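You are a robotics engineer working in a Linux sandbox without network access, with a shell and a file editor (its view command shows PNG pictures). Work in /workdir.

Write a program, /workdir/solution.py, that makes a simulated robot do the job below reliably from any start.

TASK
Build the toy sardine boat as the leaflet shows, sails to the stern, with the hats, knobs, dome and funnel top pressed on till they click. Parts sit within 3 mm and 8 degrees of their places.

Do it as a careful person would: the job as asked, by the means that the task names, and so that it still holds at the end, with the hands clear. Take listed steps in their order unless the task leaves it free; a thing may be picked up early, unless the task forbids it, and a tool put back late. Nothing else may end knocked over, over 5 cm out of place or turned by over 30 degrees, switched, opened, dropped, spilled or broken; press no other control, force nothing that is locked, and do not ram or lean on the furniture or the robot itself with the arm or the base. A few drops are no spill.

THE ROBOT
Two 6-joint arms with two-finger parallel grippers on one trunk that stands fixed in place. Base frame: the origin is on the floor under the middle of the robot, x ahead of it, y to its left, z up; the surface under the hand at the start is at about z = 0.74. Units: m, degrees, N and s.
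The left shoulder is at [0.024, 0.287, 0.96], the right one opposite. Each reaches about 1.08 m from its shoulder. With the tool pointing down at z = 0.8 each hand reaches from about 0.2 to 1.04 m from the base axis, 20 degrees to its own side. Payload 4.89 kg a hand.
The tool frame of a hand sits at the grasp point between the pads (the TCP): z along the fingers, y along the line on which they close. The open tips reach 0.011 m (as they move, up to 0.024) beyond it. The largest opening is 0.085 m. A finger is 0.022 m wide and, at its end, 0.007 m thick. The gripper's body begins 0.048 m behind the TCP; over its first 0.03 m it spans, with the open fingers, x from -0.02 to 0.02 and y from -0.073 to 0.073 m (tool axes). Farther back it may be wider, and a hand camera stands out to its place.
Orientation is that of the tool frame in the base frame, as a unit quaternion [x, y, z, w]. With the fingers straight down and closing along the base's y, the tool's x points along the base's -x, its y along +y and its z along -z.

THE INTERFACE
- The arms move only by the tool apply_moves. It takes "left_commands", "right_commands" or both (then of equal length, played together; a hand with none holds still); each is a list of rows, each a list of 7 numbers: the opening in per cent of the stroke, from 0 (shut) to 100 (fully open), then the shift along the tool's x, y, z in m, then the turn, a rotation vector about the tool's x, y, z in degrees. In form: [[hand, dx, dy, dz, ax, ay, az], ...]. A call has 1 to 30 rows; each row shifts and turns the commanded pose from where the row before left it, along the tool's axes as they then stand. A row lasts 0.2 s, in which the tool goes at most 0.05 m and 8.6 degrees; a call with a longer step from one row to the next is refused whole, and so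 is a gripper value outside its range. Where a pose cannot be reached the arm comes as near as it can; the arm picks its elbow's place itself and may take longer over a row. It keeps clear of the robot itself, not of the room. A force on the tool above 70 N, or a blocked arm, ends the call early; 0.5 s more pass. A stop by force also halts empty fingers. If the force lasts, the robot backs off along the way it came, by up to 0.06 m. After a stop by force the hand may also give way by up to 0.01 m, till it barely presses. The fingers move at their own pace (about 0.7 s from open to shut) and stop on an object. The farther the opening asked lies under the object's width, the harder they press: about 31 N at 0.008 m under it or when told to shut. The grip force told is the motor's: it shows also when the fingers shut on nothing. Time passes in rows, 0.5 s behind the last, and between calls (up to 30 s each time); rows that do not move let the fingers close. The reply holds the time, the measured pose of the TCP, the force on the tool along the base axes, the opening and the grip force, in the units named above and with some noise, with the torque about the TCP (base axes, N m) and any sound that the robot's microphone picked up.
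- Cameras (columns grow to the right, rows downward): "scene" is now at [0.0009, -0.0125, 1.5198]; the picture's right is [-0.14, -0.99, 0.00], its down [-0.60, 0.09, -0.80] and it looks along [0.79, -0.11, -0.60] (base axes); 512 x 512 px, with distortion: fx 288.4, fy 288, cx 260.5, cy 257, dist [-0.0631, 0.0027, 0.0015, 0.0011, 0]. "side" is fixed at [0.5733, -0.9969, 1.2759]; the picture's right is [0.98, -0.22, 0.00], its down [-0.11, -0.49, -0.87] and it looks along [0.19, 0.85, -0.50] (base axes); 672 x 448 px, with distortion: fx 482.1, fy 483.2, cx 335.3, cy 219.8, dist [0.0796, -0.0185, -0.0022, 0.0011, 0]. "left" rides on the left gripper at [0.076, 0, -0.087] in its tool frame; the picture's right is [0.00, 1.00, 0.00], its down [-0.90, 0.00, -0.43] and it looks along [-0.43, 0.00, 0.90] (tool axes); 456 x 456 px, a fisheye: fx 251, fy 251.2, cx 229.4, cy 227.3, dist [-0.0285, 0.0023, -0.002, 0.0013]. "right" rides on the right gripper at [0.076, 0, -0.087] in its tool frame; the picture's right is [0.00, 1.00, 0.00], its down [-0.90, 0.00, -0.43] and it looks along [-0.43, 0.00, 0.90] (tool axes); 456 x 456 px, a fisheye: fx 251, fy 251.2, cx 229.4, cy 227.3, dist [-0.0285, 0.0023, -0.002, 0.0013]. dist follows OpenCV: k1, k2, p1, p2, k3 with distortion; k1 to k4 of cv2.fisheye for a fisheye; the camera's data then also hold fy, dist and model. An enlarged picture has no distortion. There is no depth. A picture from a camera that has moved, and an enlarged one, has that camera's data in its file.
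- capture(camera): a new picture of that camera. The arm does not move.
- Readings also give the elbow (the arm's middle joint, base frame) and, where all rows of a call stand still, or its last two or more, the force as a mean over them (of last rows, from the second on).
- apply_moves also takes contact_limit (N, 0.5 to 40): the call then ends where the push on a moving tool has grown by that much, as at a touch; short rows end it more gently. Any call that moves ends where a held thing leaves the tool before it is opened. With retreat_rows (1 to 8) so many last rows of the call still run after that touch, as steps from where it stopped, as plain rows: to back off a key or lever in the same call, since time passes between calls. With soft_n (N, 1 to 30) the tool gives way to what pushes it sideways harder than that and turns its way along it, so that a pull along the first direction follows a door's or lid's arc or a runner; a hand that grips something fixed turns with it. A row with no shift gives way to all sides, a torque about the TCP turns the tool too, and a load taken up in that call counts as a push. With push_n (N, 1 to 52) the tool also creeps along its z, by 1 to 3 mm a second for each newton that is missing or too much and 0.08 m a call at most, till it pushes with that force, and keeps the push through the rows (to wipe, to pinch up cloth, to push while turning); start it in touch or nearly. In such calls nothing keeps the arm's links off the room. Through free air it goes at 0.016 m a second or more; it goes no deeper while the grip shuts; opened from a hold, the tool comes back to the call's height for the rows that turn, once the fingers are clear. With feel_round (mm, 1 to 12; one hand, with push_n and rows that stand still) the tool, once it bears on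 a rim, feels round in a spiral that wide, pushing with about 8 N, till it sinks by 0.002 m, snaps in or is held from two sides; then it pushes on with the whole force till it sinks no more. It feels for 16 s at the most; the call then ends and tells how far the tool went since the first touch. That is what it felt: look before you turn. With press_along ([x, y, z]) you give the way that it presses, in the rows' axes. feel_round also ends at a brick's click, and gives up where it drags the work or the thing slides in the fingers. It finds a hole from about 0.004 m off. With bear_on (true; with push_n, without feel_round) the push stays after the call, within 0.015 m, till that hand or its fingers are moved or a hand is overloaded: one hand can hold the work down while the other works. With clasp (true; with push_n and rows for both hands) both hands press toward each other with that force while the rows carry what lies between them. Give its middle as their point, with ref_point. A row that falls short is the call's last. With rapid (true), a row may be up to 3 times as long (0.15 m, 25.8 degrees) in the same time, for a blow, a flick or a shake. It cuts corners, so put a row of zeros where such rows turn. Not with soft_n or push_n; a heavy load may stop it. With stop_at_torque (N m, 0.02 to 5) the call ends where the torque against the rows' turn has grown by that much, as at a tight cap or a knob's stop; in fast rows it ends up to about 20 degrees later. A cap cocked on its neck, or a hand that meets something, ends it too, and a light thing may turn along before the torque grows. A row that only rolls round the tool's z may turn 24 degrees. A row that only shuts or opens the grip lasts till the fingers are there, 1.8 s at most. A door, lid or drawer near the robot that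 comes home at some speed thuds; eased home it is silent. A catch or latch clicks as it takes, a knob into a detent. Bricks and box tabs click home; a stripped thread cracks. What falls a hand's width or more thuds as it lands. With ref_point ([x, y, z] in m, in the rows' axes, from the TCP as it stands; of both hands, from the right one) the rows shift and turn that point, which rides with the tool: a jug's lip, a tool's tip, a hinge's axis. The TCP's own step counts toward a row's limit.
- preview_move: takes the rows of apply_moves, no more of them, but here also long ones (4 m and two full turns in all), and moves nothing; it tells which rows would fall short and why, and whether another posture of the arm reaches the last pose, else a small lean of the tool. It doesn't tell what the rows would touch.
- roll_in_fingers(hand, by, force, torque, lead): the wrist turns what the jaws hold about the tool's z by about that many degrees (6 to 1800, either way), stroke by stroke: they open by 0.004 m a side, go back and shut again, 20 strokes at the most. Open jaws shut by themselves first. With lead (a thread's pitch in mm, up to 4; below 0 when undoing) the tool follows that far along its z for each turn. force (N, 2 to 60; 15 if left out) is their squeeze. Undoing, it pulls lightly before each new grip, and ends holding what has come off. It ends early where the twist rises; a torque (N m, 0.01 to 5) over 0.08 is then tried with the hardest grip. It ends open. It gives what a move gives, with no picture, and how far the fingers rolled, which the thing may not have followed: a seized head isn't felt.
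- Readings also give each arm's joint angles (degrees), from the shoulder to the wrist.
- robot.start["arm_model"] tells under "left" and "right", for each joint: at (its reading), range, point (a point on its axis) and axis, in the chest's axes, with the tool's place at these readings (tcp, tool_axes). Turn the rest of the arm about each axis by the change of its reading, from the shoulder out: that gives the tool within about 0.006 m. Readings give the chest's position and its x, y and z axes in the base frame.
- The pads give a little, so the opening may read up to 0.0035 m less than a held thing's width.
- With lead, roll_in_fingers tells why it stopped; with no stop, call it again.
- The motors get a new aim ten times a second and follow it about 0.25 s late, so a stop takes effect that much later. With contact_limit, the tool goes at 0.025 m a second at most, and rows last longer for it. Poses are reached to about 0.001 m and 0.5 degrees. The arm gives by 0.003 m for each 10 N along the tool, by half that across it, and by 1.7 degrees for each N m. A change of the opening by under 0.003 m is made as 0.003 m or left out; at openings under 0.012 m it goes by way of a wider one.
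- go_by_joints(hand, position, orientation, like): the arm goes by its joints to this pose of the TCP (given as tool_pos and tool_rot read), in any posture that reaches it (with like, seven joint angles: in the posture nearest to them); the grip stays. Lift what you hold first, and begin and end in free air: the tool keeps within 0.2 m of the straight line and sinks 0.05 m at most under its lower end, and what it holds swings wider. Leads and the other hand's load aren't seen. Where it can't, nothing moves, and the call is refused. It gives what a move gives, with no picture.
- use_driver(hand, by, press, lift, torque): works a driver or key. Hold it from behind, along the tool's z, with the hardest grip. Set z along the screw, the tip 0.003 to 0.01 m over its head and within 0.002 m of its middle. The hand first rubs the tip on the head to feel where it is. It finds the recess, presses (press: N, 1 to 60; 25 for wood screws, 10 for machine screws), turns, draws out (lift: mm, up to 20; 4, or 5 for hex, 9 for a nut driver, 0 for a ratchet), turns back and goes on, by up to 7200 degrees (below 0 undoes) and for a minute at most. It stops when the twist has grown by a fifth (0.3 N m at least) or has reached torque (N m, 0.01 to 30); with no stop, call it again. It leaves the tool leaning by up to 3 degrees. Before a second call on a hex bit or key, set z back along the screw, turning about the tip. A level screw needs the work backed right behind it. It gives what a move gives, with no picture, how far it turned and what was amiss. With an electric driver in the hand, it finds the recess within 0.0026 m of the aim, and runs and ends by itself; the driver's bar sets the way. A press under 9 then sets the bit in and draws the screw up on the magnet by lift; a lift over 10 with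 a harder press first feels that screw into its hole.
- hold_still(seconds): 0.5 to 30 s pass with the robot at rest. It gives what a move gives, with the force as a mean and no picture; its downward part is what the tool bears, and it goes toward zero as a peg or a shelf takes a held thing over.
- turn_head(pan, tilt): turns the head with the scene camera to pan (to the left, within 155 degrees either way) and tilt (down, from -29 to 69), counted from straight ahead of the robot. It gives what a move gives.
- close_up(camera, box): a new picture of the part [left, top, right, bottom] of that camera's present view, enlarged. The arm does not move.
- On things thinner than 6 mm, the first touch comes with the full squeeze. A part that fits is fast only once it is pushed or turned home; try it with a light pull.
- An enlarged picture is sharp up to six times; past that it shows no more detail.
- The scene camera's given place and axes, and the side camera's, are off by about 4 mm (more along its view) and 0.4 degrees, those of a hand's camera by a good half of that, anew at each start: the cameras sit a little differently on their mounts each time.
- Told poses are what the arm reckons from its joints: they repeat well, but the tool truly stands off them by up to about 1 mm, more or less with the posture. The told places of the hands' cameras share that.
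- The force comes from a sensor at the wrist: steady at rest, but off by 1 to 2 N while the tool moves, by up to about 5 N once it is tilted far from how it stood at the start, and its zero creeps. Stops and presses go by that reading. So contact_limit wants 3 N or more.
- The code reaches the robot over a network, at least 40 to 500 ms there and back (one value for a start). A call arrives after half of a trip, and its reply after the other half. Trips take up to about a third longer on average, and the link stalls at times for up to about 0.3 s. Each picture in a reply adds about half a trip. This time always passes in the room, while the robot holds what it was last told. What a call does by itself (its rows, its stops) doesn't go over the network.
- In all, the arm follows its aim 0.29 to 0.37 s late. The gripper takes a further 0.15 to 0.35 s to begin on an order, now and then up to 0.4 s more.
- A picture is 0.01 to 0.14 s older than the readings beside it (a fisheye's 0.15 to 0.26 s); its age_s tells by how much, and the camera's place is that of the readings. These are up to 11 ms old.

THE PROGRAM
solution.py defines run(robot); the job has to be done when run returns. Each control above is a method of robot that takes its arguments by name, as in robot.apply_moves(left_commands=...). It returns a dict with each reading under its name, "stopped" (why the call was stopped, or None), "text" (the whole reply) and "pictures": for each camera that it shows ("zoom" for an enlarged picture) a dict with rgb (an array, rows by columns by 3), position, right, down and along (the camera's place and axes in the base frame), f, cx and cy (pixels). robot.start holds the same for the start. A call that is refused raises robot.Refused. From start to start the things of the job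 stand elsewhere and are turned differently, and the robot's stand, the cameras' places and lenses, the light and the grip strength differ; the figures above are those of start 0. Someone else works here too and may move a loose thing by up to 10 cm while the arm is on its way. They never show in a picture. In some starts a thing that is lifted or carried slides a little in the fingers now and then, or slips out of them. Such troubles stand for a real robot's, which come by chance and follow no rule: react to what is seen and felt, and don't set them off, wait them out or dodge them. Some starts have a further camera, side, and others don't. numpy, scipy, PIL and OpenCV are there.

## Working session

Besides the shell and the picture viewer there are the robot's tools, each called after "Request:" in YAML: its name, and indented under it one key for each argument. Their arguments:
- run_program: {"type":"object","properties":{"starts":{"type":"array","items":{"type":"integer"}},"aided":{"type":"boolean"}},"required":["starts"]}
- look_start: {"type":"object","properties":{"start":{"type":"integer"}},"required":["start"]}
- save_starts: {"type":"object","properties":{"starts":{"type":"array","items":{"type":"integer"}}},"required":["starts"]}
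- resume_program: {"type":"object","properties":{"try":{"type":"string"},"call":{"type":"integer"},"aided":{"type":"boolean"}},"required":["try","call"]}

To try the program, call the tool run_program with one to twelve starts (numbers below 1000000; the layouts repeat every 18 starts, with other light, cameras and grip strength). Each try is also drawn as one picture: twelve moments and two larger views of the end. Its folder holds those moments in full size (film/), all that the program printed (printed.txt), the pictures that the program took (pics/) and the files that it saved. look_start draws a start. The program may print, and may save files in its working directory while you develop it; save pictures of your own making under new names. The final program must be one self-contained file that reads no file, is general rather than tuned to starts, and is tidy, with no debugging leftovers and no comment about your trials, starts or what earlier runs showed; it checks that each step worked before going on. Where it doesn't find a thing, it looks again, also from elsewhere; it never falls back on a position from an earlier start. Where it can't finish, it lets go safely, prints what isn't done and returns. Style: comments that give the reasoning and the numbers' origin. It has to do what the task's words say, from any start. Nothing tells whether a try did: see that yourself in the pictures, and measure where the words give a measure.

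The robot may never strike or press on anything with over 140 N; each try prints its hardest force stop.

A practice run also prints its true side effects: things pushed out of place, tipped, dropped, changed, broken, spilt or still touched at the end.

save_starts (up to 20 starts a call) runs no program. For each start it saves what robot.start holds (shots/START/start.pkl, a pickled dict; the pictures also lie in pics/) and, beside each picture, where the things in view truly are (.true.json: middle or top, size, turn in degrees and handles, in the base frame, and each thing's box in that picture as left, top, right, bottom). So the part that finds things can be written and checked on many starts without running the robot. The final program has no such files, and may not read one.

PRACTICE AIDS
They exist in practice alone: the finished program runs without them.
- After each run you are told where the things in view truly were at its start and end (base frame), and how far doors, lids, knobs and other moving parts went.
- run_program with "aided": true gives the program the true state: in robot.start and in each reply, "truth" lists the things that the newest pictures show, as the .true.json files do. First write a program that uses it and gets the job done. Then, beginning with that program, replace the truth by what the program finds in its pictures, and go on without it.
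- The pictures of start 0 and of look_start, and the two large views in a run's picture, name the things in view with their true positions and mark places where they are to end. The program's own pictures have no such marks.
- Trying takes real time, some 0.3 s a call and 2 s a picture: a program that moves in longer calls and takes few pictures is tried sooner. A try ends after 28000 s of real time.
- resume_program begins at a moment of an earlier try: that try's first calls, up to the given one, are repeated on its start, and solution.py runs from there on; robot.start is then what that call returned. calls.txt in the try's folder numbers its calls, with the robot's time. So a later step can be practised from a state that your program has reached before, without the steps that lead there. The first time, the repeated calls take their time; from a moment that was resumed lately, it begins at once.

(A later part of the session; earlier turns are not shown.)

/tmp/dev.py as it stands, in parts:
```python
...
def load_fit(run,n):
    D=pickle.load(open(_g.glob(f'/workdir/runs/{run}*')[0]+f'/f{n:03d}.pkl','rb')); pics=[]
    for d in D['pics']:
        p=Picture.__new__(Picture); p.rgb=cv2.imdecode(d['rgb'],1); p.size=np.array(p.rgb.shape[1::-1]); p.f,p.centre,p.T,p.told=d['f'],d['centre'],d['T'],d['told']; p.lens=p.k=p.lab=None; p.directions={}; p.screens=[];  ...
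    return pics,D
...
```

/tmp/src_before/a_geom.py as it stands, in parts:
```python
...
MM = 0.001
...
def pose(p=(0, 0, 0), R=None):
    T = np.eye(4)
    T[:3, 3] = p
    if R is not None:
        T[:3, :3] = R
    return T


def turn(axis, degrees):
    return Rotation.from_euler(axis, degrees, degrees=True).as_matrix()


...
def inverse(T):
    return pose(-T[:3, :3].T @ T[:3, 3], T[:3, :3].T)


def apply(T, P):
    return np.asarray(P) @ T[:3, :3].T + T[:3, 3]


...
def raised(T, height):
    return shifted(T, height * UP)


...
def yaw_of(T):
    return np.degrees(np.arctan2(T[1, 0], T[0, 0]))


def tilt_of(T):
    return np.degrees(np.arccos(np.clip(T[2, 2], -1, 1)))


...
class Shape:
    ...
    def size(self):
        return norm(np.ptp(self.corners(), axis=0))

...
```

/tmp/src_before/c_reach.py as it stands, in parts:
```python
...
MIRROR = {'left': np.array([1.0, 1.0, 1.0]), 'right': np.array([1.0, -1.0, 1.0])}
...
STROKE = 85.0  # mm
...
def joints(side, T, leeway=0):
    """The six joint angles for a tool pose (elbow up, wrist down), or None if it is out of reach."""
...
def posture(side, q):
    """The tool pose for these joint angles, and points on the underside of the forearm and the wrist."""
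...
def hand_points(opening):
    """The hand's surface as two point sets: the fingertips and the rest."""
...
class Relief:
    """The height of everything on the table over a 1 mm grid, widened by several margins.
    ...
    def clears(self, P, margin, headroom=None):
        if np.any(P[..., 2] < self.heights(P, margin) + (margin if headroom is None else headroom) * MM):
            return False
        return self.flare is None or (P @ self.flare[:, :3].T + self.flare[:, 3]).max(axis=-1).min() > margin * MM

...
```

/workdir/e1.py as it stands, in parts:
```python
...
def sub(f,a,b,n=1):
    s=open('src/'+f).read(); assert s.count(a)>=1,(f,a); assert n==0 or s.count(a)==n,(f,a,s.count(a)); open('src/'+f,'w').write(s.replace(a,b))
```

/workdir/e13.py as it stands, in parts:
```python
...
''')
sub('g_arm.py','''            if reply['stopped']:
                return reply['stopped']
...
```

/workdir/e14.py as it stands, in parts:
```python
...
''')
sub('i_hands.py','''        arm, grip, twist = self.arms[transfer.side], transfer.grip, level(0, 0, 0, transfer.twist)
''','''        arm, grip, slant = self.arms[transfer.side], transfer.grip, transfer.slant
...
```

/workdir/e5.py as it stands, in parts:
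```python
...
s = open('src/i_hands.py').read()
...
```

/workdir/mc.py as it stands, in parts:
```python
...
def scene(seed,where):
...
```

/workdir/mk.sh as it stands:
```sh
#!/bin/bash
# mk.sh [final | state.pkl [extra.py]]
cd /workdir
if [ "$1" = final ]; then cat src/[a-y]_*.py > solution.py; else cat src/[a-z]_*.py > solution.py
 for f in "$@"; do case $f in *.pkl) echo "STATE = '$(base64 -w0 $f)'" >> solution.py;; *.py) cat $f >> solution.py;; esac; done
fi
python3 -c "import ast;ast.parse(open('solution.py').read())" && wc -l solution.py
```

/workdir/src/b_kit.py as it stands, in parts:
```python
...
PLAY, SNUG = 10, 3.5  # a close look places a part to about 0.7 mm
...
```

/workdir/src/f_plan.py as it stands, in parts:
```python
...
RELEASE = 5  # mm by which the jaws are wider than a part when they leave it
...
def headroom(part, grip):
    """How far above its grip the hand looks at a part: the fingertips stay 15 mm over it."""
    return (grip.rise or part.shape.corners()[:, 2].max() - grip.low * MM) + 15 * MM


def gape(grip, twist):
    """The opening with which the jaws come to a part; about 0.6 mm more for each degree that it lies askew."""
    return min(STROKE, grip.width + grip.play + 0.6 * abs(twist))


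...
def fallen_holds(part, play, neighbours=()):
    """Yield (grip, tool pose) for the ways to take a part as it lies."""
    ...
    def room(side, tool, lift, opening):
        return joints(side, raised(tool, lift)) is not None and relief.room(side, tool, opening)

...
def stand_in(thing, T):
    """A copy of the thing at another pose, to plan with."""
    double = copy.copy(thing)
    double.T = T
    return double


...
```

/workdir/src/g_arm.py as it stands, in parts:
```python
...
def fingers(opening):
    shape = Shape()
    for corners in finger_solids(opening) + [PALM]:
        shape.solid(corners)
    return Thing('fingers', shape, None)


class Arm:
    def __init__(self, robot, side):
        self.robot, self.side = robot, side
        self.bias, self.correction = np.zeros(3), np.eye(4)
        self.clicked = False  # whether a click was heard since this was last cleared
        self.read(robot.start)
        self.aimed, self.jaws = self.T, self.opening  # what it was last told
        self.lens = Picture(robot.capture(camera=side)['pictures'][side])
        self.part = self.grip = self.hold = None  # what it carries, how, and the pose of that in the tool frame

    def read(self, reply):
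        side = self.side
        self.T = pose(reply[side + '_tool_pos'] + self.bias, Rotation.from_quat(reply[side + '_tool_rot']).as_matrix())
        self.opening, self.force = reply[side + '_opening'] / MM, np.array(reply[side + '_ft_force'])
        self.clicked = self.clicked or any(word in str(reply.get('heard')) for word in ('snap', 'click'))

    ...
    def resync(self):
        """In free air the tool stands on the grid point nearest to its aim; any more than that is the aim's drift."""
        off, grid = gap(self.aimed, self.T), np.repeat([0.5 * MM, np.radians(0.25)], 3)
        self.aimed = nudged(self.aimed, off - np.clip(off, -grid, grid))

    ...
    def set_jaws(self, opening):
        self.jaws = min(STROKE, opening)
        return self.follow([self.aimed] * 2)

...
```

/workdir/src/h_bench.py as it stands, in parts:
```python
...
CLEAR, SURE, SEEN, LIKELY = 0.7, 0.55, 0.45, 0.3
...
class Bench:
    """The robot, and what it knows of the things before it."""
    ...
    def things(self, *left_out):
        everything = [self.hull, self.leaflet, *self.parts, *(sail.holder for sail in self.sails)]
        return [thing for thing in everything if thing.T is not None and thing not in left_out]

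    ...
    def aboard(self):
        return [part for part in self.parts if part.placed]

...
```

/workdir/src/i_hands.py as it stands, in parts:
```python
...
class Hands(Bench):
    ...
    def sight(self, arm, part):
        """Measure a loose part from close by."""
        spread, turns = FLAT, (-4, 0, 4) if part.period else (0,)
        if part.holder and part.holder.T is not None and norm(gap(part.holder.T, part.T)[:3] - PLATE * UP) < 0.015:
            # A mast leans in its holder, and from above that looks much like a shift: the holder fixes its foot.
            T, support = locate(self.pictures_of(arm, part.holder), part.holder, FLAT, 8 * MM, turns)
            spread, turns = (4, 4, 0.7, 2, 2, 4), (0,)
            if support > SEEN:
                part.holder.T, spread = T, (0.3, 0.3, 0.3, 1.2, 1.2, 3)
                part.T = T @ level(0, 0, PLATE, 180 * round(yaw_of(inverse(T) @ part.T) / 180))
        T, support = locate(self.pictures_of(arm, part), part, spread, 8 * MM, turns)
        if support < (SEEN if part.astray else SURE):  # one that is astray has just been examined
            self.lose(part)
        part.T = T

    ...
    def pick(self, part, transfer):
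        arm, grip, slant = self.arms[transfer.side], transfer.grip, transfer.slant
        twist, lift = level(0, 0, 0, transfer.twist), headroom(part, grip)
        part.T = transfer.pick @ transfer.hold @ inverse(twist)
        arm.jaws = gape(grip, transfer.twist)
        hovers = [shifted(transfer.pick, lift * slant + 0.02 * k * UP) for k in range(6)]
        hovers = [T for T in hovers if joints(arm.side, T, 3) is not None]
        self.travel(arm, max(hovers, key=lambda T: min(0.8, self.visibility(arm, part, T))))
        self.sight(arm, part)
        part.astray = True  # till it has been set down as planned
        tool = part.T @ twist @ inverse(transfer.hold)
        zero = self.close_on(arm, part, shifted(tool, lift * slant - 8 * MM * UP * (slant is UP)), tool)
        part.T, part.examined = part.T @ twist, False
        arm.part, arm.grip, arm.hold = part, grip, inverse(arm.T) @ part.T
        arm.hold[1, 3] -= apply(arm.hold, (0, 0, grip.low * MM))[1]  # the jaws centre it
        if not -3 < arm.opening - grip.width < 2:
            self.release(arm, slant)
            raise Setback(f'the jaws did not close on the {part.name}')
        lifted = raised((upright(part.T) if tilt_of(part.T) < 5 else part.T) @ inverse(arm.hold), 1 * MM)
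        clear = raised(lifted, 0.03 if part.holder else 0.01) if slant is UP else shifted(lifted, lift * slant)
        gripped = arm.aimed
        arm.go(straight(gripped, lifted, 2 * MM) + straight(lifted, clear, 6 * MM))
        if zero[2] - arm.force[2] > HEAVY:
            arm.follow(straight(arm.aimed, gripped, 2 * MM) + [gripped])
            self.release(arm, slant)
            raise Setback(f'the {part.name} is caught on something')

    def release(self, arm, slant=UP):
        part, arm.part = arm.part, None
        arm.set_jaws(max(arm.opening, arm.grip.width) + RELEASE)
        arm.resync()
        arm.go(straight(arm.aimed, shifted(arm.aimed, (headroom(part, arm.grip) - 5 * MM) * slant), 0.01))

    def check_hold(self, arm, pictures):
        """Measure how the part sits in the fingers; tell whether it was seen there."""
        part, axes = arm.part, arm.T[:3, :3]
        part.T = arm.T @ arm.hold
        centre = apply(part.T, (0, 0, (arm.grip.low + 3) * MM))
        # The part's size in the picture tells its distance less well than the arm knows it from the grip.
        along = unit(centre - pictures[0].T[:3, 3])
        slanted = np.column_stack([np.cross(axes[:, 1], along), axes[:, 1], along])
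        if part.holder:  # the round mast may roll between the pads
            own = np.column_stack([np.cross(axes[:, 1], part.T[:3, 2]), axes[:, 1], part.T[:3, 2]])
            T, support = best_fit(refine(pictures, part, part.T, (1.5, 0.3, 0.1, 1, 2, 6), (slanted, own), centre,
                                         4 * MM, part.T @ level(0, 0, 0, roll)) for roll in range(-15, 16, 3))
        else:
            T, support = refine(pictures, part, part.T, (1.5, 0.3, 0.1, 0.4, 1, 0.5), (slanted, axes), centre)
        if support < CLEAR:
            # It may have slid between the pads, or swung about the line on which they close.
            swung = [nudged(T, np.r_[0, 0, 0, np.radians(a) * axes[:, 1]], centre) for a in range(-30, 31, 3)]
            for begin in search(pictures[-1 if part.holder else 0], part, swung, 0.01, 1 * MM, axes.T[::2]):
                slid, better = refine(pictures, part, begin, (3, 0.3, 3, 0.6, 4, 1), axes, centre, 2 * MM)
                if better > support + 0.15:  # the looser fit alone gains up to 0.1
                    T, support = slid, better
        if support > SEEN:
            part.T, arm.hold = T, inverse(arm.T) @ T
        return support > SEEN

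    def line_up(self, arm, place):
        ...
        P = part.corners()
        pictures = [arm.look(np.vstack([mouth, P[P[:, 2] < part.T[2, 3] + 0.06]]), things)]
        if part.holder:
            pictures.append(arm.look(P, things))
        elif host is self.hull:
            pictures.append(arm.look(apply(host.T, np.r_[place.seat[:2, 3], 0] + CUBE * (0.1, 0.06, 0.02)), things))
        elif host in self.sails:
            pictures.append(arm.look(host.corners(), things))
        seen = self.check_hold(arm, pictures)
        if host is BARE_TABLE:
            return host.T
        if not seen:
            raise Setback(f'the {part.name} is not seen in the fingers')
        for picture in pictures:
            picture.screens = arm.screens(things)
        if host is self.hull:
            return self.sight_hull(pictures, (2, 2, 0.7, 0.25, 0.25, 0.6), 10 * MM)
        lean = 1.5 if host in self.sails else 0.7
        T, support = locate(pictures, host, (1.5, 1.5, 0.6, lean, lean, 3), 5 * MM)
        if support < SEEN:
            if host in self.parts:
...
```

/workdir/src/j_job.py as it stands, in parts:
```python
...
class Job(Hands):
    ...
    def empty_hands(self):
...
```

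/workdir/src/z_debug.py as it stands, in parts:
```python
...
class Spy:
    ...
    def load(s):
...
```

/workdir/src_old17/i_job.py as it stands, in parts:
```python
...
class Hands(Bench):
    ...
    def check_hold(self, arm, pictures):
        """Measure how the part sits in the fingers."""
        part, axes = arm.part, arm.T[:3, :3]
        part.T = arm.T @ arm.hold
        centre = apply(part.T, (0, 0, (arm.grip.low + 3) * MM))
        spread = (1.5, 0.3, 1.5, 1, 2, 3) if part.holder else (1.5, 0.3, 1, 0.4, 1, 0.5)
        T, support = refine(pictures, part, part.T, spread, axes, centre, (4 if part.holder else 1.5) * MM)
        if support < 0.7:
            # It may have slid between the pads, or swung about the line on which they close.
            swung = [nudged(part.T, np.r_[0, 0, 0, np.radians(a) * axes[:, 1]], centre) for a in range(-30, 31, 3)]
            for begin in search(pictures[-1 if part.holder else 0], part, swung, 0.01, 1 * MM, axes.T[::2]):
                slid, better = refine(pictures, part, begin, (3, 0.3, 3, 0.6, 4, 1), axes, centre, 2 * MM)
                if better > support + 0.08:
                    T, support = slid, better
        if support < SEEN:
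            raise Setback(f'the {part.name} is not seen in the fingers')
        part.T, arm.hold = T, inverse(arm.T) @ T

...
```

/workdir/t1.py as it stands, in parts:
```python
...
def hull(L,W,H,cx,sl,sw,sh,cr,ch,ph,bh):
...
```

View /workdir/v/a.png

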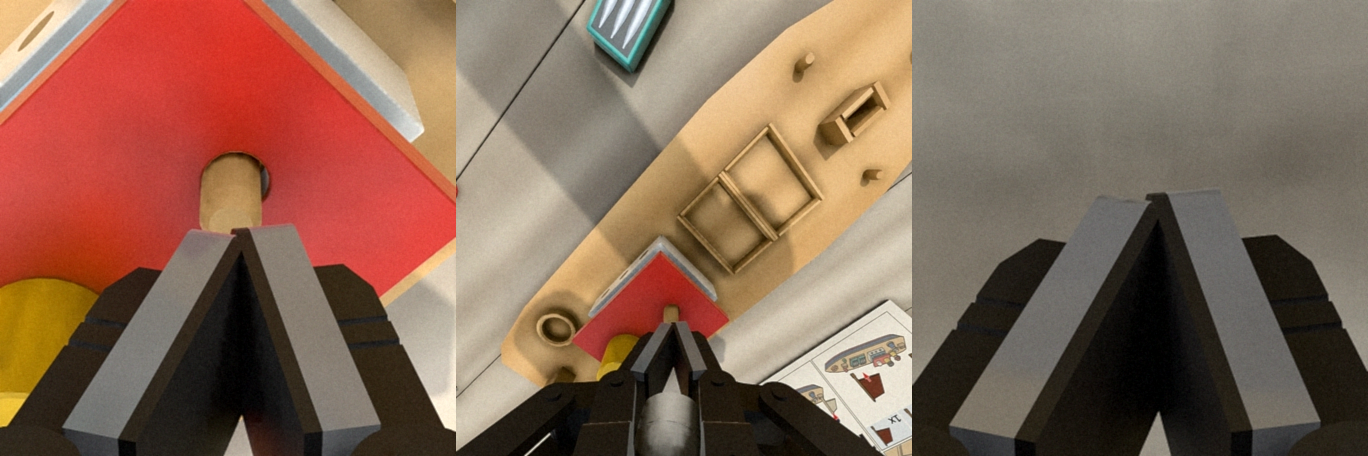

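```bash
cd /workdir && python3 - <<'E'
from e1 import sub
sub('g_arm.py', '''        self.part = self.grip = self.hold = None  # what it carries, how, and the pose of that in the tool frame
''','''        self.part = self.grip = self.hold = None  # what it carries, how, and the pose of that in the tool frame
        self.unseen = False  # whether the camera failed to find that part between the pads
''')
sub('i_hands.py', '''        arm.part, arm.grip, arm.hold = part, grip, inverse(arm.T) @ part.T
''','''        arm.part, arm.grip, arm.hold, arm.unseen = part, grip, inverse(arm.T) @ part.T, False
''')
sub('i_hands.py', '''        arm.set_jaws(max(arm.opening, arm.grip.width) + RELEASE)
        arm.resync()
''','''        arm.set_jaws(max(arm.opening, arm.grip.width) + RELEASE)
        # A small part may have ridden up behind the pads: open wide, so that it drops out while the hand is low.
        while (arm.unseen and arm.jaws < part.shape.size() / MM + 15 < STROKE
               and Relief(self.things(part)).room(arm.side, arm.T, arm.jaws + 5, leeway=5)):
            arm.set_jaws(arm.jaws + 5)
        arm.resync()
''')
sub('i_hands.py', '''        """Measure how the part sits in the fingers; tell whether it was seen there."""
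''','''        """Measure how the part sits in the fingers."""
''')
sub('i_hands.py', '''        if support > SEEN:
            part.T, arm.hold = T, inverse(arm.T) @ T
        return support > SEEN
''','''        arm.unseen = support < SEEN
        if not arm.unseen:
            part.T, arm.hold = T, inverse(arm.T) @ T
''')
sub('i_hands.py', '''        seen = self.check_hold(arm, pictures)
''','''        self.check_hold(arm, pictures)
''')
sub('i_hands.py', '''        if not seen:
''','''        if arm.unseen:
''')
E
cat > x6.py <<'E'
# resume with a part in a hand
HELD = {}
_resume0 = _resume
def _resume(spy):
    _resume0(spy); load = Bench.calibrate
    def load2(s):
        load(s)
        side, name, T = HELD[min(HELD, key=lambda c: abs(c - spy.start['clock']))]
        a, p = s.arms[side], next(p for p in s.parts if p.name == name)
        for b in s.arms.values(): b.aimed = b.T
        p.T = np.array(T); a.part, a.grip, a.hold, a.jaws = p, p.grips[0], inverse(a.T) @ p.T, 0; p.trail = a.T[:3, 3]
        s.empty_hands()
    Bench.calibrate = load2
E
python3 - <<'E'
from dev import *
import base64
D=load_fit('038_start254',42)[1]
open('xs.py','w').write(f"STATES[380.5] = ({base64.b64encode(open('runs/038_start254/state151.pkl','rb').read()).decode()!r}, ['radar dome'], ['aft sardine block','fore sardine block','lifebuoy','green lamp','red lamp','skipper','deckhand','white hat','red hat','mizzen sail','main sail','blue knob','gold knob','funnel top'])\nHELD[380.5]=('left','radar dome',{D['prior'].tolist()})\n")
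E
./mk.sh x5.py x6.py xs.py; awk '/^== main sail/{n++} n>=1 && n<=2' runs/038_start245/log.txt | grep -v '^     [lr] n=' | cut -c1-160 | head -70
```

```text
2626 solution.py
== main sail call 309 t=1114
 pick main sail left [195.   10.  173.5   0.    0. ] tw 0 pitch 43 at [ 778.  -239.1  752. ] call 309
   locate main sail's holder s=0.96 d= [ 1.  -0.2 -0.7 -0.   0.   0.1] f081
   locate main sail s=0.88 d= [0.1 0.  0.7 0.  1.7 0. ] f082
   load -0.10
 put on hull call 317
   refine main sail s=0.50 d= [  1.1   1.7   0.5   0.6  -0.1 -15.9] f083
   refine main sail s=0.51 d= [  1.    2.8   0.4   1.   -0.1 -12.5] f084
   refine main sail s=0.50 d= [ 1.   2.9  0.1  0.9 -0.1 -7.5] f085
   refine main sail s=0.47 d= [ 1.   1.4 -0.3  0.4 -0.2 -6.1] f086
   refine main sail s=0.49 d= [ 0.8  2.5 -0.2  0.8 -0.1 -0.2] f087
   refine main sail s=0.64 d= [ 1.   3.7  0.1  1.2 -0.2  2.8] f088
   refine main sail s=0.64 d= [ 0.9  4.4  0.4  1.4 -0.2  2.9] f089
   refine main sail s=0.63 d= [ 0.9  4.4  0.4  1.5 -0.2  3.3] f090
   refine main sail s=0.74 d= [ 1.   3.1 -1.3  0.9 -0.3  9.9] f091
   refine main sail s=0.74 d= [ 1.   3.1 -1.3  0.9 -0.3  9.9] f092
   refine main sail s=0.73 d= [ 1.   3.1 -1.3  0.9 -0.3  9.8] f093
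   locate boat s=0.79 d= [ 0.2 -0.3  0.7  0.1 -0.1 -0.2] f094
SETBACK the main sail, as it is held, cannot be brought to its place call 321
 put on mizzen sail's holder call 322
   refine main sail s=0.36 d= [  0.7   0.4   0.3   0.1  -0.1 -13.7] f095
   refine main sail s=0.64 d= [ 0.6  0.3  0.3  0.  -0.1 -7.1] f096
   refine main sail s=0.70 d= [-0.5  0.6  0.4  0.1  0.2 -6.2] f097
   refine main sail s=0.71 d= [-0.5  0.6  0.4  0.1  0.2 -6.1] f098
   refine main sail s=0.71 d= [ 0.5  0.4  0.3  0.1 -0.1 -6. ] f099
   refine main sail s=0.68 d= [-0.2  0.5  0.2  0.1  0.1  0.5] f100
   refine main sail s=0.68 d= [-0.2  0.6  0.2  0.1  0.1  0.5] f101
   refine main sail s=0.73 d= [ 0.6  0.4  0.3  0.1 -0.2 -5.7] f102
   refine main sail s=0.55 d= [-0.3  0.6  0.2  0.2  0.1 -2.1] f103
   refine main sail s=0.64 d= [-1.1  0.7  0.2  0.2  0.3 10. ] f104
   refine main sail s=0.64 d= [-1.1  0.7  0.2  0.2  0.3 10. ] f105
   locate mizzen sail's holder s=0.92 d= [ 0.4 -0.2  0.3  0.   0.4 -0.1] f106
   refine main sail s=0.31 d= [ -0.1   0.4   0.    0.    0.  -13.1] f107
   refine main sail s=0.32 d= [ -0.1   0.4  -0.    0.1   0.  -12. ] f108
   refine main sail s=0.32 d= [ -0.2   0.4  -0.    0.1   0.1 -11.4] f109
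   refine main sail s=0.58 d= [-1.6  0.4  0.1  0.1  0.5 -0.4] f110
   refine main sail s=0.58 d= [-1.6  0.4  0.1  0.1  0.5 -0.4] f111
   refine main sail s=0.58 d= [-1.6  0.4  0.1  0.1  0.5 -0.4] f112
   refine main sail s=0.76 d= [-0.3  0.3  0.2  0.1  0.1 -0.2] f113
   refine main sail s=0.75 d= [-1.6  0.5 -0.1  0.3  0.5  6.1] f114
   refine main sail s=0.77 d= [-0.3  0.3  0.2  0.1  0.1 -0.2] f115
   refine main sail s=0.75 d= [-1.6  0.5 -0.1  0.3  0.5  6.1] f116
   refine main sail s=0.57 d= [-1.5  0.5  0.1  0.2  0.5  0.4] f117
   locate mizzen sail's holder s=0.88 d= [-0.   0.3 -0.1 -0.1  0.  -0. ] f118
   locate boat s=0.83 d= [-0.   0.3 -0.  -0.   0.  -0.1] f119
   overview hull [917.5 136.8 782. ] 78.08697822060348
found f120
survey hull=918,137,78 leaflet=1106,164,5 cabin=905,78,78 wheelhouse=905,78,78 roof=905,78,78 funnel=901,59,78 radar dome=909,97,78 funnel top=901,59,78 aft sar
== main sail call 340 t=1214
   examine main sail guess [851.2 455.9 853.9] is [849.8 455.1 853.9] axis [  3.  -1. 100.] tilt 2 s= [88. 63. 91.] f121
 pick main sail left [210.   10.  173.5   0.    0. ] tw 0 pitch 24 at [847.2 455.8 752.2] call 349
   locate mizzen sail's holder s=0.81 d= [-0.4 -0.2 -1.   0.  -0.   0.1] f122
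   locate main sail s=0.80 d= [ 0.1 -0.2  0.5  0.1  1.6 -0. ] f123
     STOP stopped in row 9 (left hand): the held thing left the tool; the commanded pose is now the measured one call 357 open 0.0 0.0277 [0.8428, 0.455, 0.9787
SETBACK the main sail has slipped call 357
   locate boat s=0.83 d= [-0. -0. -0. -0.  0. -0.] f124
   overview hull [917.5 136.8 782. ] 78.08369551657346
found f125
survey hull=918,137,78 leaflet=1106,164,5 cabin=905,78,78 wheelhouse=905,78,78 roof=905,78,78 funnel=901,59,78 radar dome=909,97,78 funnel top=901,59,78 aft sar
```

Request:
resume_program:
  try: "038_start254"
  call: 160

```text
start 254: the program ran to its end; ended at 583 s after 81 calls; force stops 0; side effects: none; picture: runs/039_start254/film.png
truly, at the start (base frame, m): boat hull middle [0.905, 0.232, 0.805], turned 92.0 degrees; boat cabin middle [0.674, 0.704, 0.752], turned 74.0 degrees; boat wheelhouse middle [0.983, 0.598, 0.751], turned -141.0 degrees; wheelhouse roof middle [0.788, 0.605, 0.744], turned 21.0 degrees; boat funnel middle [0.751, 0.201, 0.753], turned -106.0 degrees; red boat lamp middle [0.762, 0.51, 0.749], turned 144.0 degrees; green boat lamp middle [0.71, 0.035, 0.749], turned 115.0 degrees; boat lifebuoy middle [0.736, 0.415, 0.744], turned 64.0 degrees; sardine block middle [0.974, -0.088, 0.749], turned -83.0 degrees; sardine block middle [0.774, 0.283, 0.749], turned 12.0 degrees; toy skipper middle [0.673, -0.02, 0.764], turned -117.0 degrees; toy deckhand middle [1.005, -0.013, 0.764], turned 160.0 degrees; main sail middle [0.864, -0.107, 0.844], turned 175.0 degrees; mizzen sail middle [0.863, 0.493, 0.82], turned 176.0 degrees; funnel top middle [0.654, 0.491, 0.746], turned -120.0 degrees; radar dome middle [0.746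, 0.153, 0.751], turned 20.0 degrees
truly, at the end (base frame, m): boat hull middle [0.905, 0.235, 0.805], turned 92.0 degrees; boat cabin middle [0.908, 0.176, 0.794], turned -87.0 degrees; boat wheelhouse middle [0.907, 0.176, 0.817], turned 92.0 degrees; wheelhouse roof middle [0.908, 0.176, 0.832], turned -87.0 degrees; boat funnel middle [0.909, 0.156, 0.849], turned -85.0 degrees; red boat lamp middle [0.762, 0.51, 0.749], turned 144.0 degrees; green boat lamp middle [0.71, 0.035, 0.749], turned 115.0 degrees; boat lifebuoy middle [0.736, 0.415, 0.744], turned 64.0 degrees; sardine block middle [0.68, 0.26, 0.749], turned 0.0 degrees; sardine block middle [0.774, 0.283, 0.749], turned 12.0 degrees; toy skipper middle [0.673, -0.02, 0.764], turned -117.0 degrees; toy deckhand middle [1.005, -0.013, 0.764], turned 160.0 degrees; main sail middle [0.763, -0.098, 0.844], turned -6.0 degrees; mizzen sail middle [0.863, 0.493, 0.82], turned 176.0 degrees; funnel top middle [0.654, 0.491, 0.746], turned -120.0 degrees; radar dome middle [0.907, 0.194, 0.847], turned 72.0 degrees
The boat is built.
```

```bash
cd /workdir; grep -v -E '^(survey|     likeness|   locate (cabin|wheel|roof|funnel))' runs/039_start254/log.txt | cut -c1-170 | head -70
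```

```text
     NEWKEY left_mean force [0.43, -0.31, 0.57] call 1
     NEWKEY right_mean force [-0.15, 0.28, -0.34] call 1
     NEWKEY taken  call 2
 put on table call 5
   refine radar dome s=0.13 d= [ 0.2 -0.2  0.1 -0.1 -0.2  0. ] f001
   refine radar dome s=0.09 d= [ 12.4  -3.1  10.4  -7.1 -26.2   0.6] f002
   refine radar dome s=0.17 d= [ 12.2  -3.2 -10.7  -2.7 -10.6   0.3] f003
   refine radar dome s=0.19 d= [ 12.2  -2.8 -10.6  -3.  -12.7   0.8] f004
     l n=10 [5]  z=766.9 short [0.3 0.1 0.4] F [ 0.2 -0.2  0.6] open 16.8
   locate boat s=0.81 d= [-0.9 -0.7  0.  -0.   0.   0.1] f005
   overview hull [904.7 235.  782. ] 92.4227082994999
found f006
== radar dome call 25 t=43
   examine radar dome guess [674.8 136.4 752.3] is [677.  137.4 751. ] axis [-21. -40. -89.] tilt 153 s= [88. 86. 86.] f007
 pick radar dome right [ 0. 20.  8.  0.  0.] tw 0 pitch 49 at [679.4 141.8 760.1] call 32
   locate radar dome s=0.81 d= [ 0.1  0.  -0.5 -0.   0.  -1.3] f008
     r n=8 [4]  z=766.6 short [ 0.9 -0.5  0.1] F [-0.9 -0.3 -0.9] open 30.9
     r n=2   z=766.6 short [ 0.4 -0.5  0.1] F [-0.9  0.1 -0.3] open 19.5
   load -0.20
 put on table call 40
   refine radar dome s=0.70 d= [-0.4  0.2 -0.3 -0.2 -0.3  0. ] f009
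   refine radar dome s=0.94 d= [-0.7  0.4  0.8 -0.7 -1.4 -0. ] f010
   refine radar dome s=0.94 d= [-0.7  0.4  0.9 -0.6 -1.3 -0. ] f011
   refine radar dome s=0.91 d= [-0.8  0.5  0.9 -0.4 -1.  -0. ] f012
     r n=10 [5]  z=760.7 short [ 0.5  0.4 -0.1] F [-0.8 -0.4  1.1] open 19.5
== radar dome call 47 t=127
   examine radar dome guess [682.  138.6 754.8] is [671.1 147.9 752. ] axis [ -0.  -0. 100.] tilt 0 s= [89. 82. 92.] f013
 pick radar dome left [ 0. 20.  3.  0.  0.] tw 0 pitch 0 at [671.1 147.9 740. ] call 56
   locate radar dome s=0.94 d= [ 0.3 -0.1  1.  -0.  -0.   0. ] f014
     l n=8 [4]  z=768.7 short [-0.7 -0.7  0.4] F [ 0.2 -0.2  0.5] open 30.3
     l n=2   z=768.7 short [-0.4 -0.5  0.4] F [ 0.  -0.1  0.4] open 20.1
   load 0.80
 put on hull call 62
   refine radar dome s=0.94 d= [-0.1  0.1 -0.2 -0.2 -0.5  0. ] f015
   locate boat s=0.76 d= [ 0.6  0.9  0.  -0.3  0.3 -0. ] f016
     l n=11 [5] stop z=866.4 short [-0.1 -0.3  3.6] F [0.1 0.3 1.3] open 20.1
     l n=3   z=866.1 short [ 0.  -0.2  3.2] F [-0.7  0.3  7.1] open 20.1
     NEWKEY heard snap call 70
     l n=3   z=865.4 short [-0.2 -0.5  5.2] F [-2.3  0.3  9.6] open 20.1 heard=snap
     l n=4 [False]  z=865.4 short [ 0.1 -0.1  0. ] F [0.4 0.2 0.7] open 20.1
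inspect
   locate boat s=0.80 d= [-0.6 -0.9  0.  -0.   0.   0.1] f017
   overview hull [904.7 235.  782. ] 92.42715065246959
   locate radar dome s=1.00 d= [ 0.8  0.1  0.3  0.  -0.3  0. ] f022
end 81 209
```

```bash
cd /workdir && cat > t31.py <<'E'
from mc import *
import collections
for seed in map(int,sys.argv[2:]):
    b,p,xy=scene(seed,sys.argv[1])
    print('==',seed,p.name,np.round(xy*1e3),'hull',b.hull.T[:2,3],round(yaw_of(b.hull.T)),'tilt',round(tilt_of(p.T)))
    for dx,dy,yaw in ((0,0,0),(-.12,0,0),(-.1,.1,0),(-.1,-.1,0),(-.08,0,28),(-.08,0,-28)):
        c=pose(b.hull.T[:3,3]+(dx,dy,0),turn('z',yaw))@pose(-b.hull.T[:3,3])
        q=stand_in(p,c@p.T); near=[stand_in(t,c@t.T) for t in (b.hull,*b.aboard())]
        R={t.name:Relief([t]) for t in near}; C=collections.Counter(); n=0
        H=list(fallen_holds(q,SNUG,near))
        for (grip,tool),side in itertools.product(H[::len(H)//300+1],MIRROR):
            if joints(side,raised(tool,headroom(q,grip))) is None or joints(side,tool) is None: continue
            n+=1; tips,rest=(apply(tool,P) for P in hand_points(round(gape(grip,0)))); arm=posture(side,joints(side,tool))[1]
            C[tuple(f'{k}:{w}' for k,r in R.items() for w,ok in (('t',r.clears(tips,1,1)),('r',r.clears(rest,2)),('a',r.clears(arm,8))) if not ok)]+=1
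        print('  ',dx,dy,yaw,len(H),n,sorted(C.items(),key=lambda kv:(len(kv[0]),-kv[1]))[:2])
E
python3 t31.py deck 45 52 71 72 86
```

```text
== 45 blue knob [-48.  41.] hull [0.9  0.12] -94 tilt 90
   0 0 0 0 0 []
   -0.12 0 0 0 0 []
   -0.1 0.1 0 0 0 []
   -0.1 -0.1 0 0 0 []
   -0.08 0 28 0 0 []
   -0.08 0 -28 0 0 []
== 52 gold knob [-85.  40.] hull [0.89 0.03] -89 tilt 0
   0 0 0 2 0 []
   -0.12 0 0 2 0 []
   -0.1 0.1 0 2 0 []
   -0.1 -0.1 0 2 0 []
   -0.08 0 28 3 0 []
   -0.08 0 -28 3 0 []
== 71 gold knob [-97.  39.] hull [ 0.94 -0.  ] -90 tilt 0
   0 0 0 1 0 []
   -0.12 0 0 1 0 []
   -0.1 0.1 0 1 0 []
   -0.1 -0.1 0 1 0 []
   -0.08 0 28 2 0 []
   -0.08 0 -28 1 0 []
== 72 gold knob [-163.  -17.] hull [0.85 0.05] 83 tilt 0
   0 0 0 0 0 []
   -0.12 0 0 0 0 []
   -0.1 0.1 0 0 0 []
   -0.1 -0.1 0 0 0 []
   -0.08 0 28 0 0 []
   -0.08 0 -28 0 0 []
== 86 gold knob [-169.   28.] hull [ 0.92 -0.09] -83 tilt 90
   0 0 0 9 0 []
   -0.12 0 0 9 2 [(('hull:t',), 1), (('hull:t', 'blue knob:r'), 1)]
   -0.1 0.1 0 9 2 [(('hull:t',), 1), (('hull:t', 'blue knob:r'), 1)]
   -0.1 -0.1 0 9 0 []
   -0.08 0 28 8 8 [((), 6), (('hull:t',), 1)]
   -0.08 0 -28 4 0 []
```

```bash
cd /workdir && sed -n 1,45p src/a_geom.py; cat > lint.py <<'E'
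import ast,sys,collections,re
src=open('solution.py').read(); t=ast.parse(src)
words=collections.Counter(re.findall(r'\w+',src))
for n in ast.walk(t):
    if isinstance(n,(ast.FunctionDef,ast.ClassDef)) and words[n.name]<2 and not n.name.startswith('__'): print('unused def',n.name)
    if isinstance(n,ast.FunctionDef):
        st={x.id for x in ast.walk(n) if isinstance(x,ast.Name) and isinstance(x.ctx,ast.Store)}|{a.arg for a in n.args.args}
        ld={x.id for x in ast.walk(n) if isinstance(x,ast.Name) and isinstance(x.ctx,ast.Load)}
        for v in st-ld-{'_','self'}: print('unused var',n.name,v)
for n in t.body:
    if isinstance(n,ast.Assign):
        for x in ast.walk(n):
            if isinstance(x,ast.Name) and isinstance(x.ctx,ast.Store) and words[x.id]<2: print('unused const',x.id)
    if isinstance(n,(ast.Import,ast.ImportFrom)):
        for a in n.names:
            if words[a.asname or a.name]<2: print('unused import',a.name)
import builtins,symtable
def chk(tb,G):
    for s in tb.get_symbols():
        if s.is_global() and s.is_referenced() and s.get_name() not in G and not hasattr(builtins,s.get_name()): print('undefined',tb.get_name(),s.get_name())
    for c in tb.get_children(): chk(c,G)
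tb=symtable.symtable(src,'s','exec'); chk(tb,{s.get_name() for s in tb.get_symbols() if s.is_assigned() or s.is_imported() or s.is_namespace()})
print('long',[i+1 for i,l in enumerate(src.split('\n')) if len(l)>120])
E
./mk.sh final; python3 lint.py; grep -n -i -E 'trial|practice|earlier|start [0-9]|debug|measured|runs?\b|tried|seldom|usually' solution.py | cut -c1-170
```

```text
import collections
import copy
import functools
import heapq
import itertools

import cv2
import numpy as np
from scipy import linalg, ndimage
from scipy.spatial import ConvexHull
from scipy.spatial.transform import Rotation

MM = 0.001
UP = np.array([0.0, 0.0, 1.0])


# ---------------------------------------------------------------------------
# Poses (4 x 4 matrices) and cameras
# ---------------------------------------------------------------------------

def pose(p=(0, 0, 0), R=None):
    T = np.eye(4)
    T[:3, 3] = p
    if R is not None:
        T[:3, :3] = R
    return T


def turn(axis, degrees):
    return Rotation.from_euler(axis, degrees, degrees=True).as_matrix()


def level(x, y, z, yaw=0.0):
    return pose((x, y, z), turn('z', yaw))


def inverse(T):
    return pose(-T[:3, :3].T @ T[:3, 3], T[:3, :3].T)


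def apply(T, P):
    return np.asarray(P) @ T[:3, :3].T + T[:3, 3]


def shifted(T, d):
2420 solution.py
unused def run
long []
434:        """A find's score, less for each miss there and if that is farther than a dropped part usually rolls."""
547:    # Measured by touch: the forearm is 60 mm in radius, the wrist's links 40 mm, and they overshoot their joints.
826:    # The part's axis runs over a sphere, of 41253 square degrees, in a sunflower's spiral.
1603:# chance ones seldom 0.4. A find is rated by that share times the likeness of its paint.
1642:        """Take over a measured pose of the hull, all but its height and tilt: those are the camera's errors."""
1746:        """The head's camera is off by up to 10 mm on the table; the hull, measured by a hand, sets it right."""
1781:        # Paint that shows on the boat is seldom that of a part behind it.
2112:        # The hull slides at 3 N, so a part that misses is lifted and tried 1.5 mm aside, never rubbed about.
2160:        """Press a cap till it clicks. It jams if it is pressed off its middle, so up to three spots are tried."""
2410:def run(robot):
```

```bash
cd /workdir && head -c 300 final_029.py; python3 - <<'E'
s=open('src/a_geom.py').read()
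doc='''"""Build the toy sardine boat in the order of its leaflet.

Every part is known as a small model of its edges and its paint. The head's camera finds the parts on the table; a
hand's camera measures each from close by before it is gripped, and again in the fingers, in the same picture as its
peg or socket. A part is lowered by feel, a cap is pressed till it clicks, and a part counts as placed only once it
has been seen home or heard to click. After a setback (a slip, a part that was moved) the hands are emptied and the
table is surveyed again; a fallen part is stood up and fitted anew. At the end the whole boat is looked over.

Lengths are in metres, forces in newtons and angles in degrees, unless a comment says otherwise.
"""

'''
if not s.startswith('"""'): open('src/a_geom.py','w').write(doc+s)
E
cp -r src src_old29; ./mk.sh final; python3 lint.py; cp solution.py final_039.py; ./mk.sh
```

```text
import collections
import copy
import functools
import heapq
import itertools

import cv2
import numpy as np
from scipy import linalg, ndimage
from scipy.spatial import ConvexHull
from scipy.spatial.transform import Rotation

MM = 0.001
UP = np.array([0.0, 0.0, 1.0])


# ----------------------------2431 solution.py
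unused def run
long []
2589 solution.py
```

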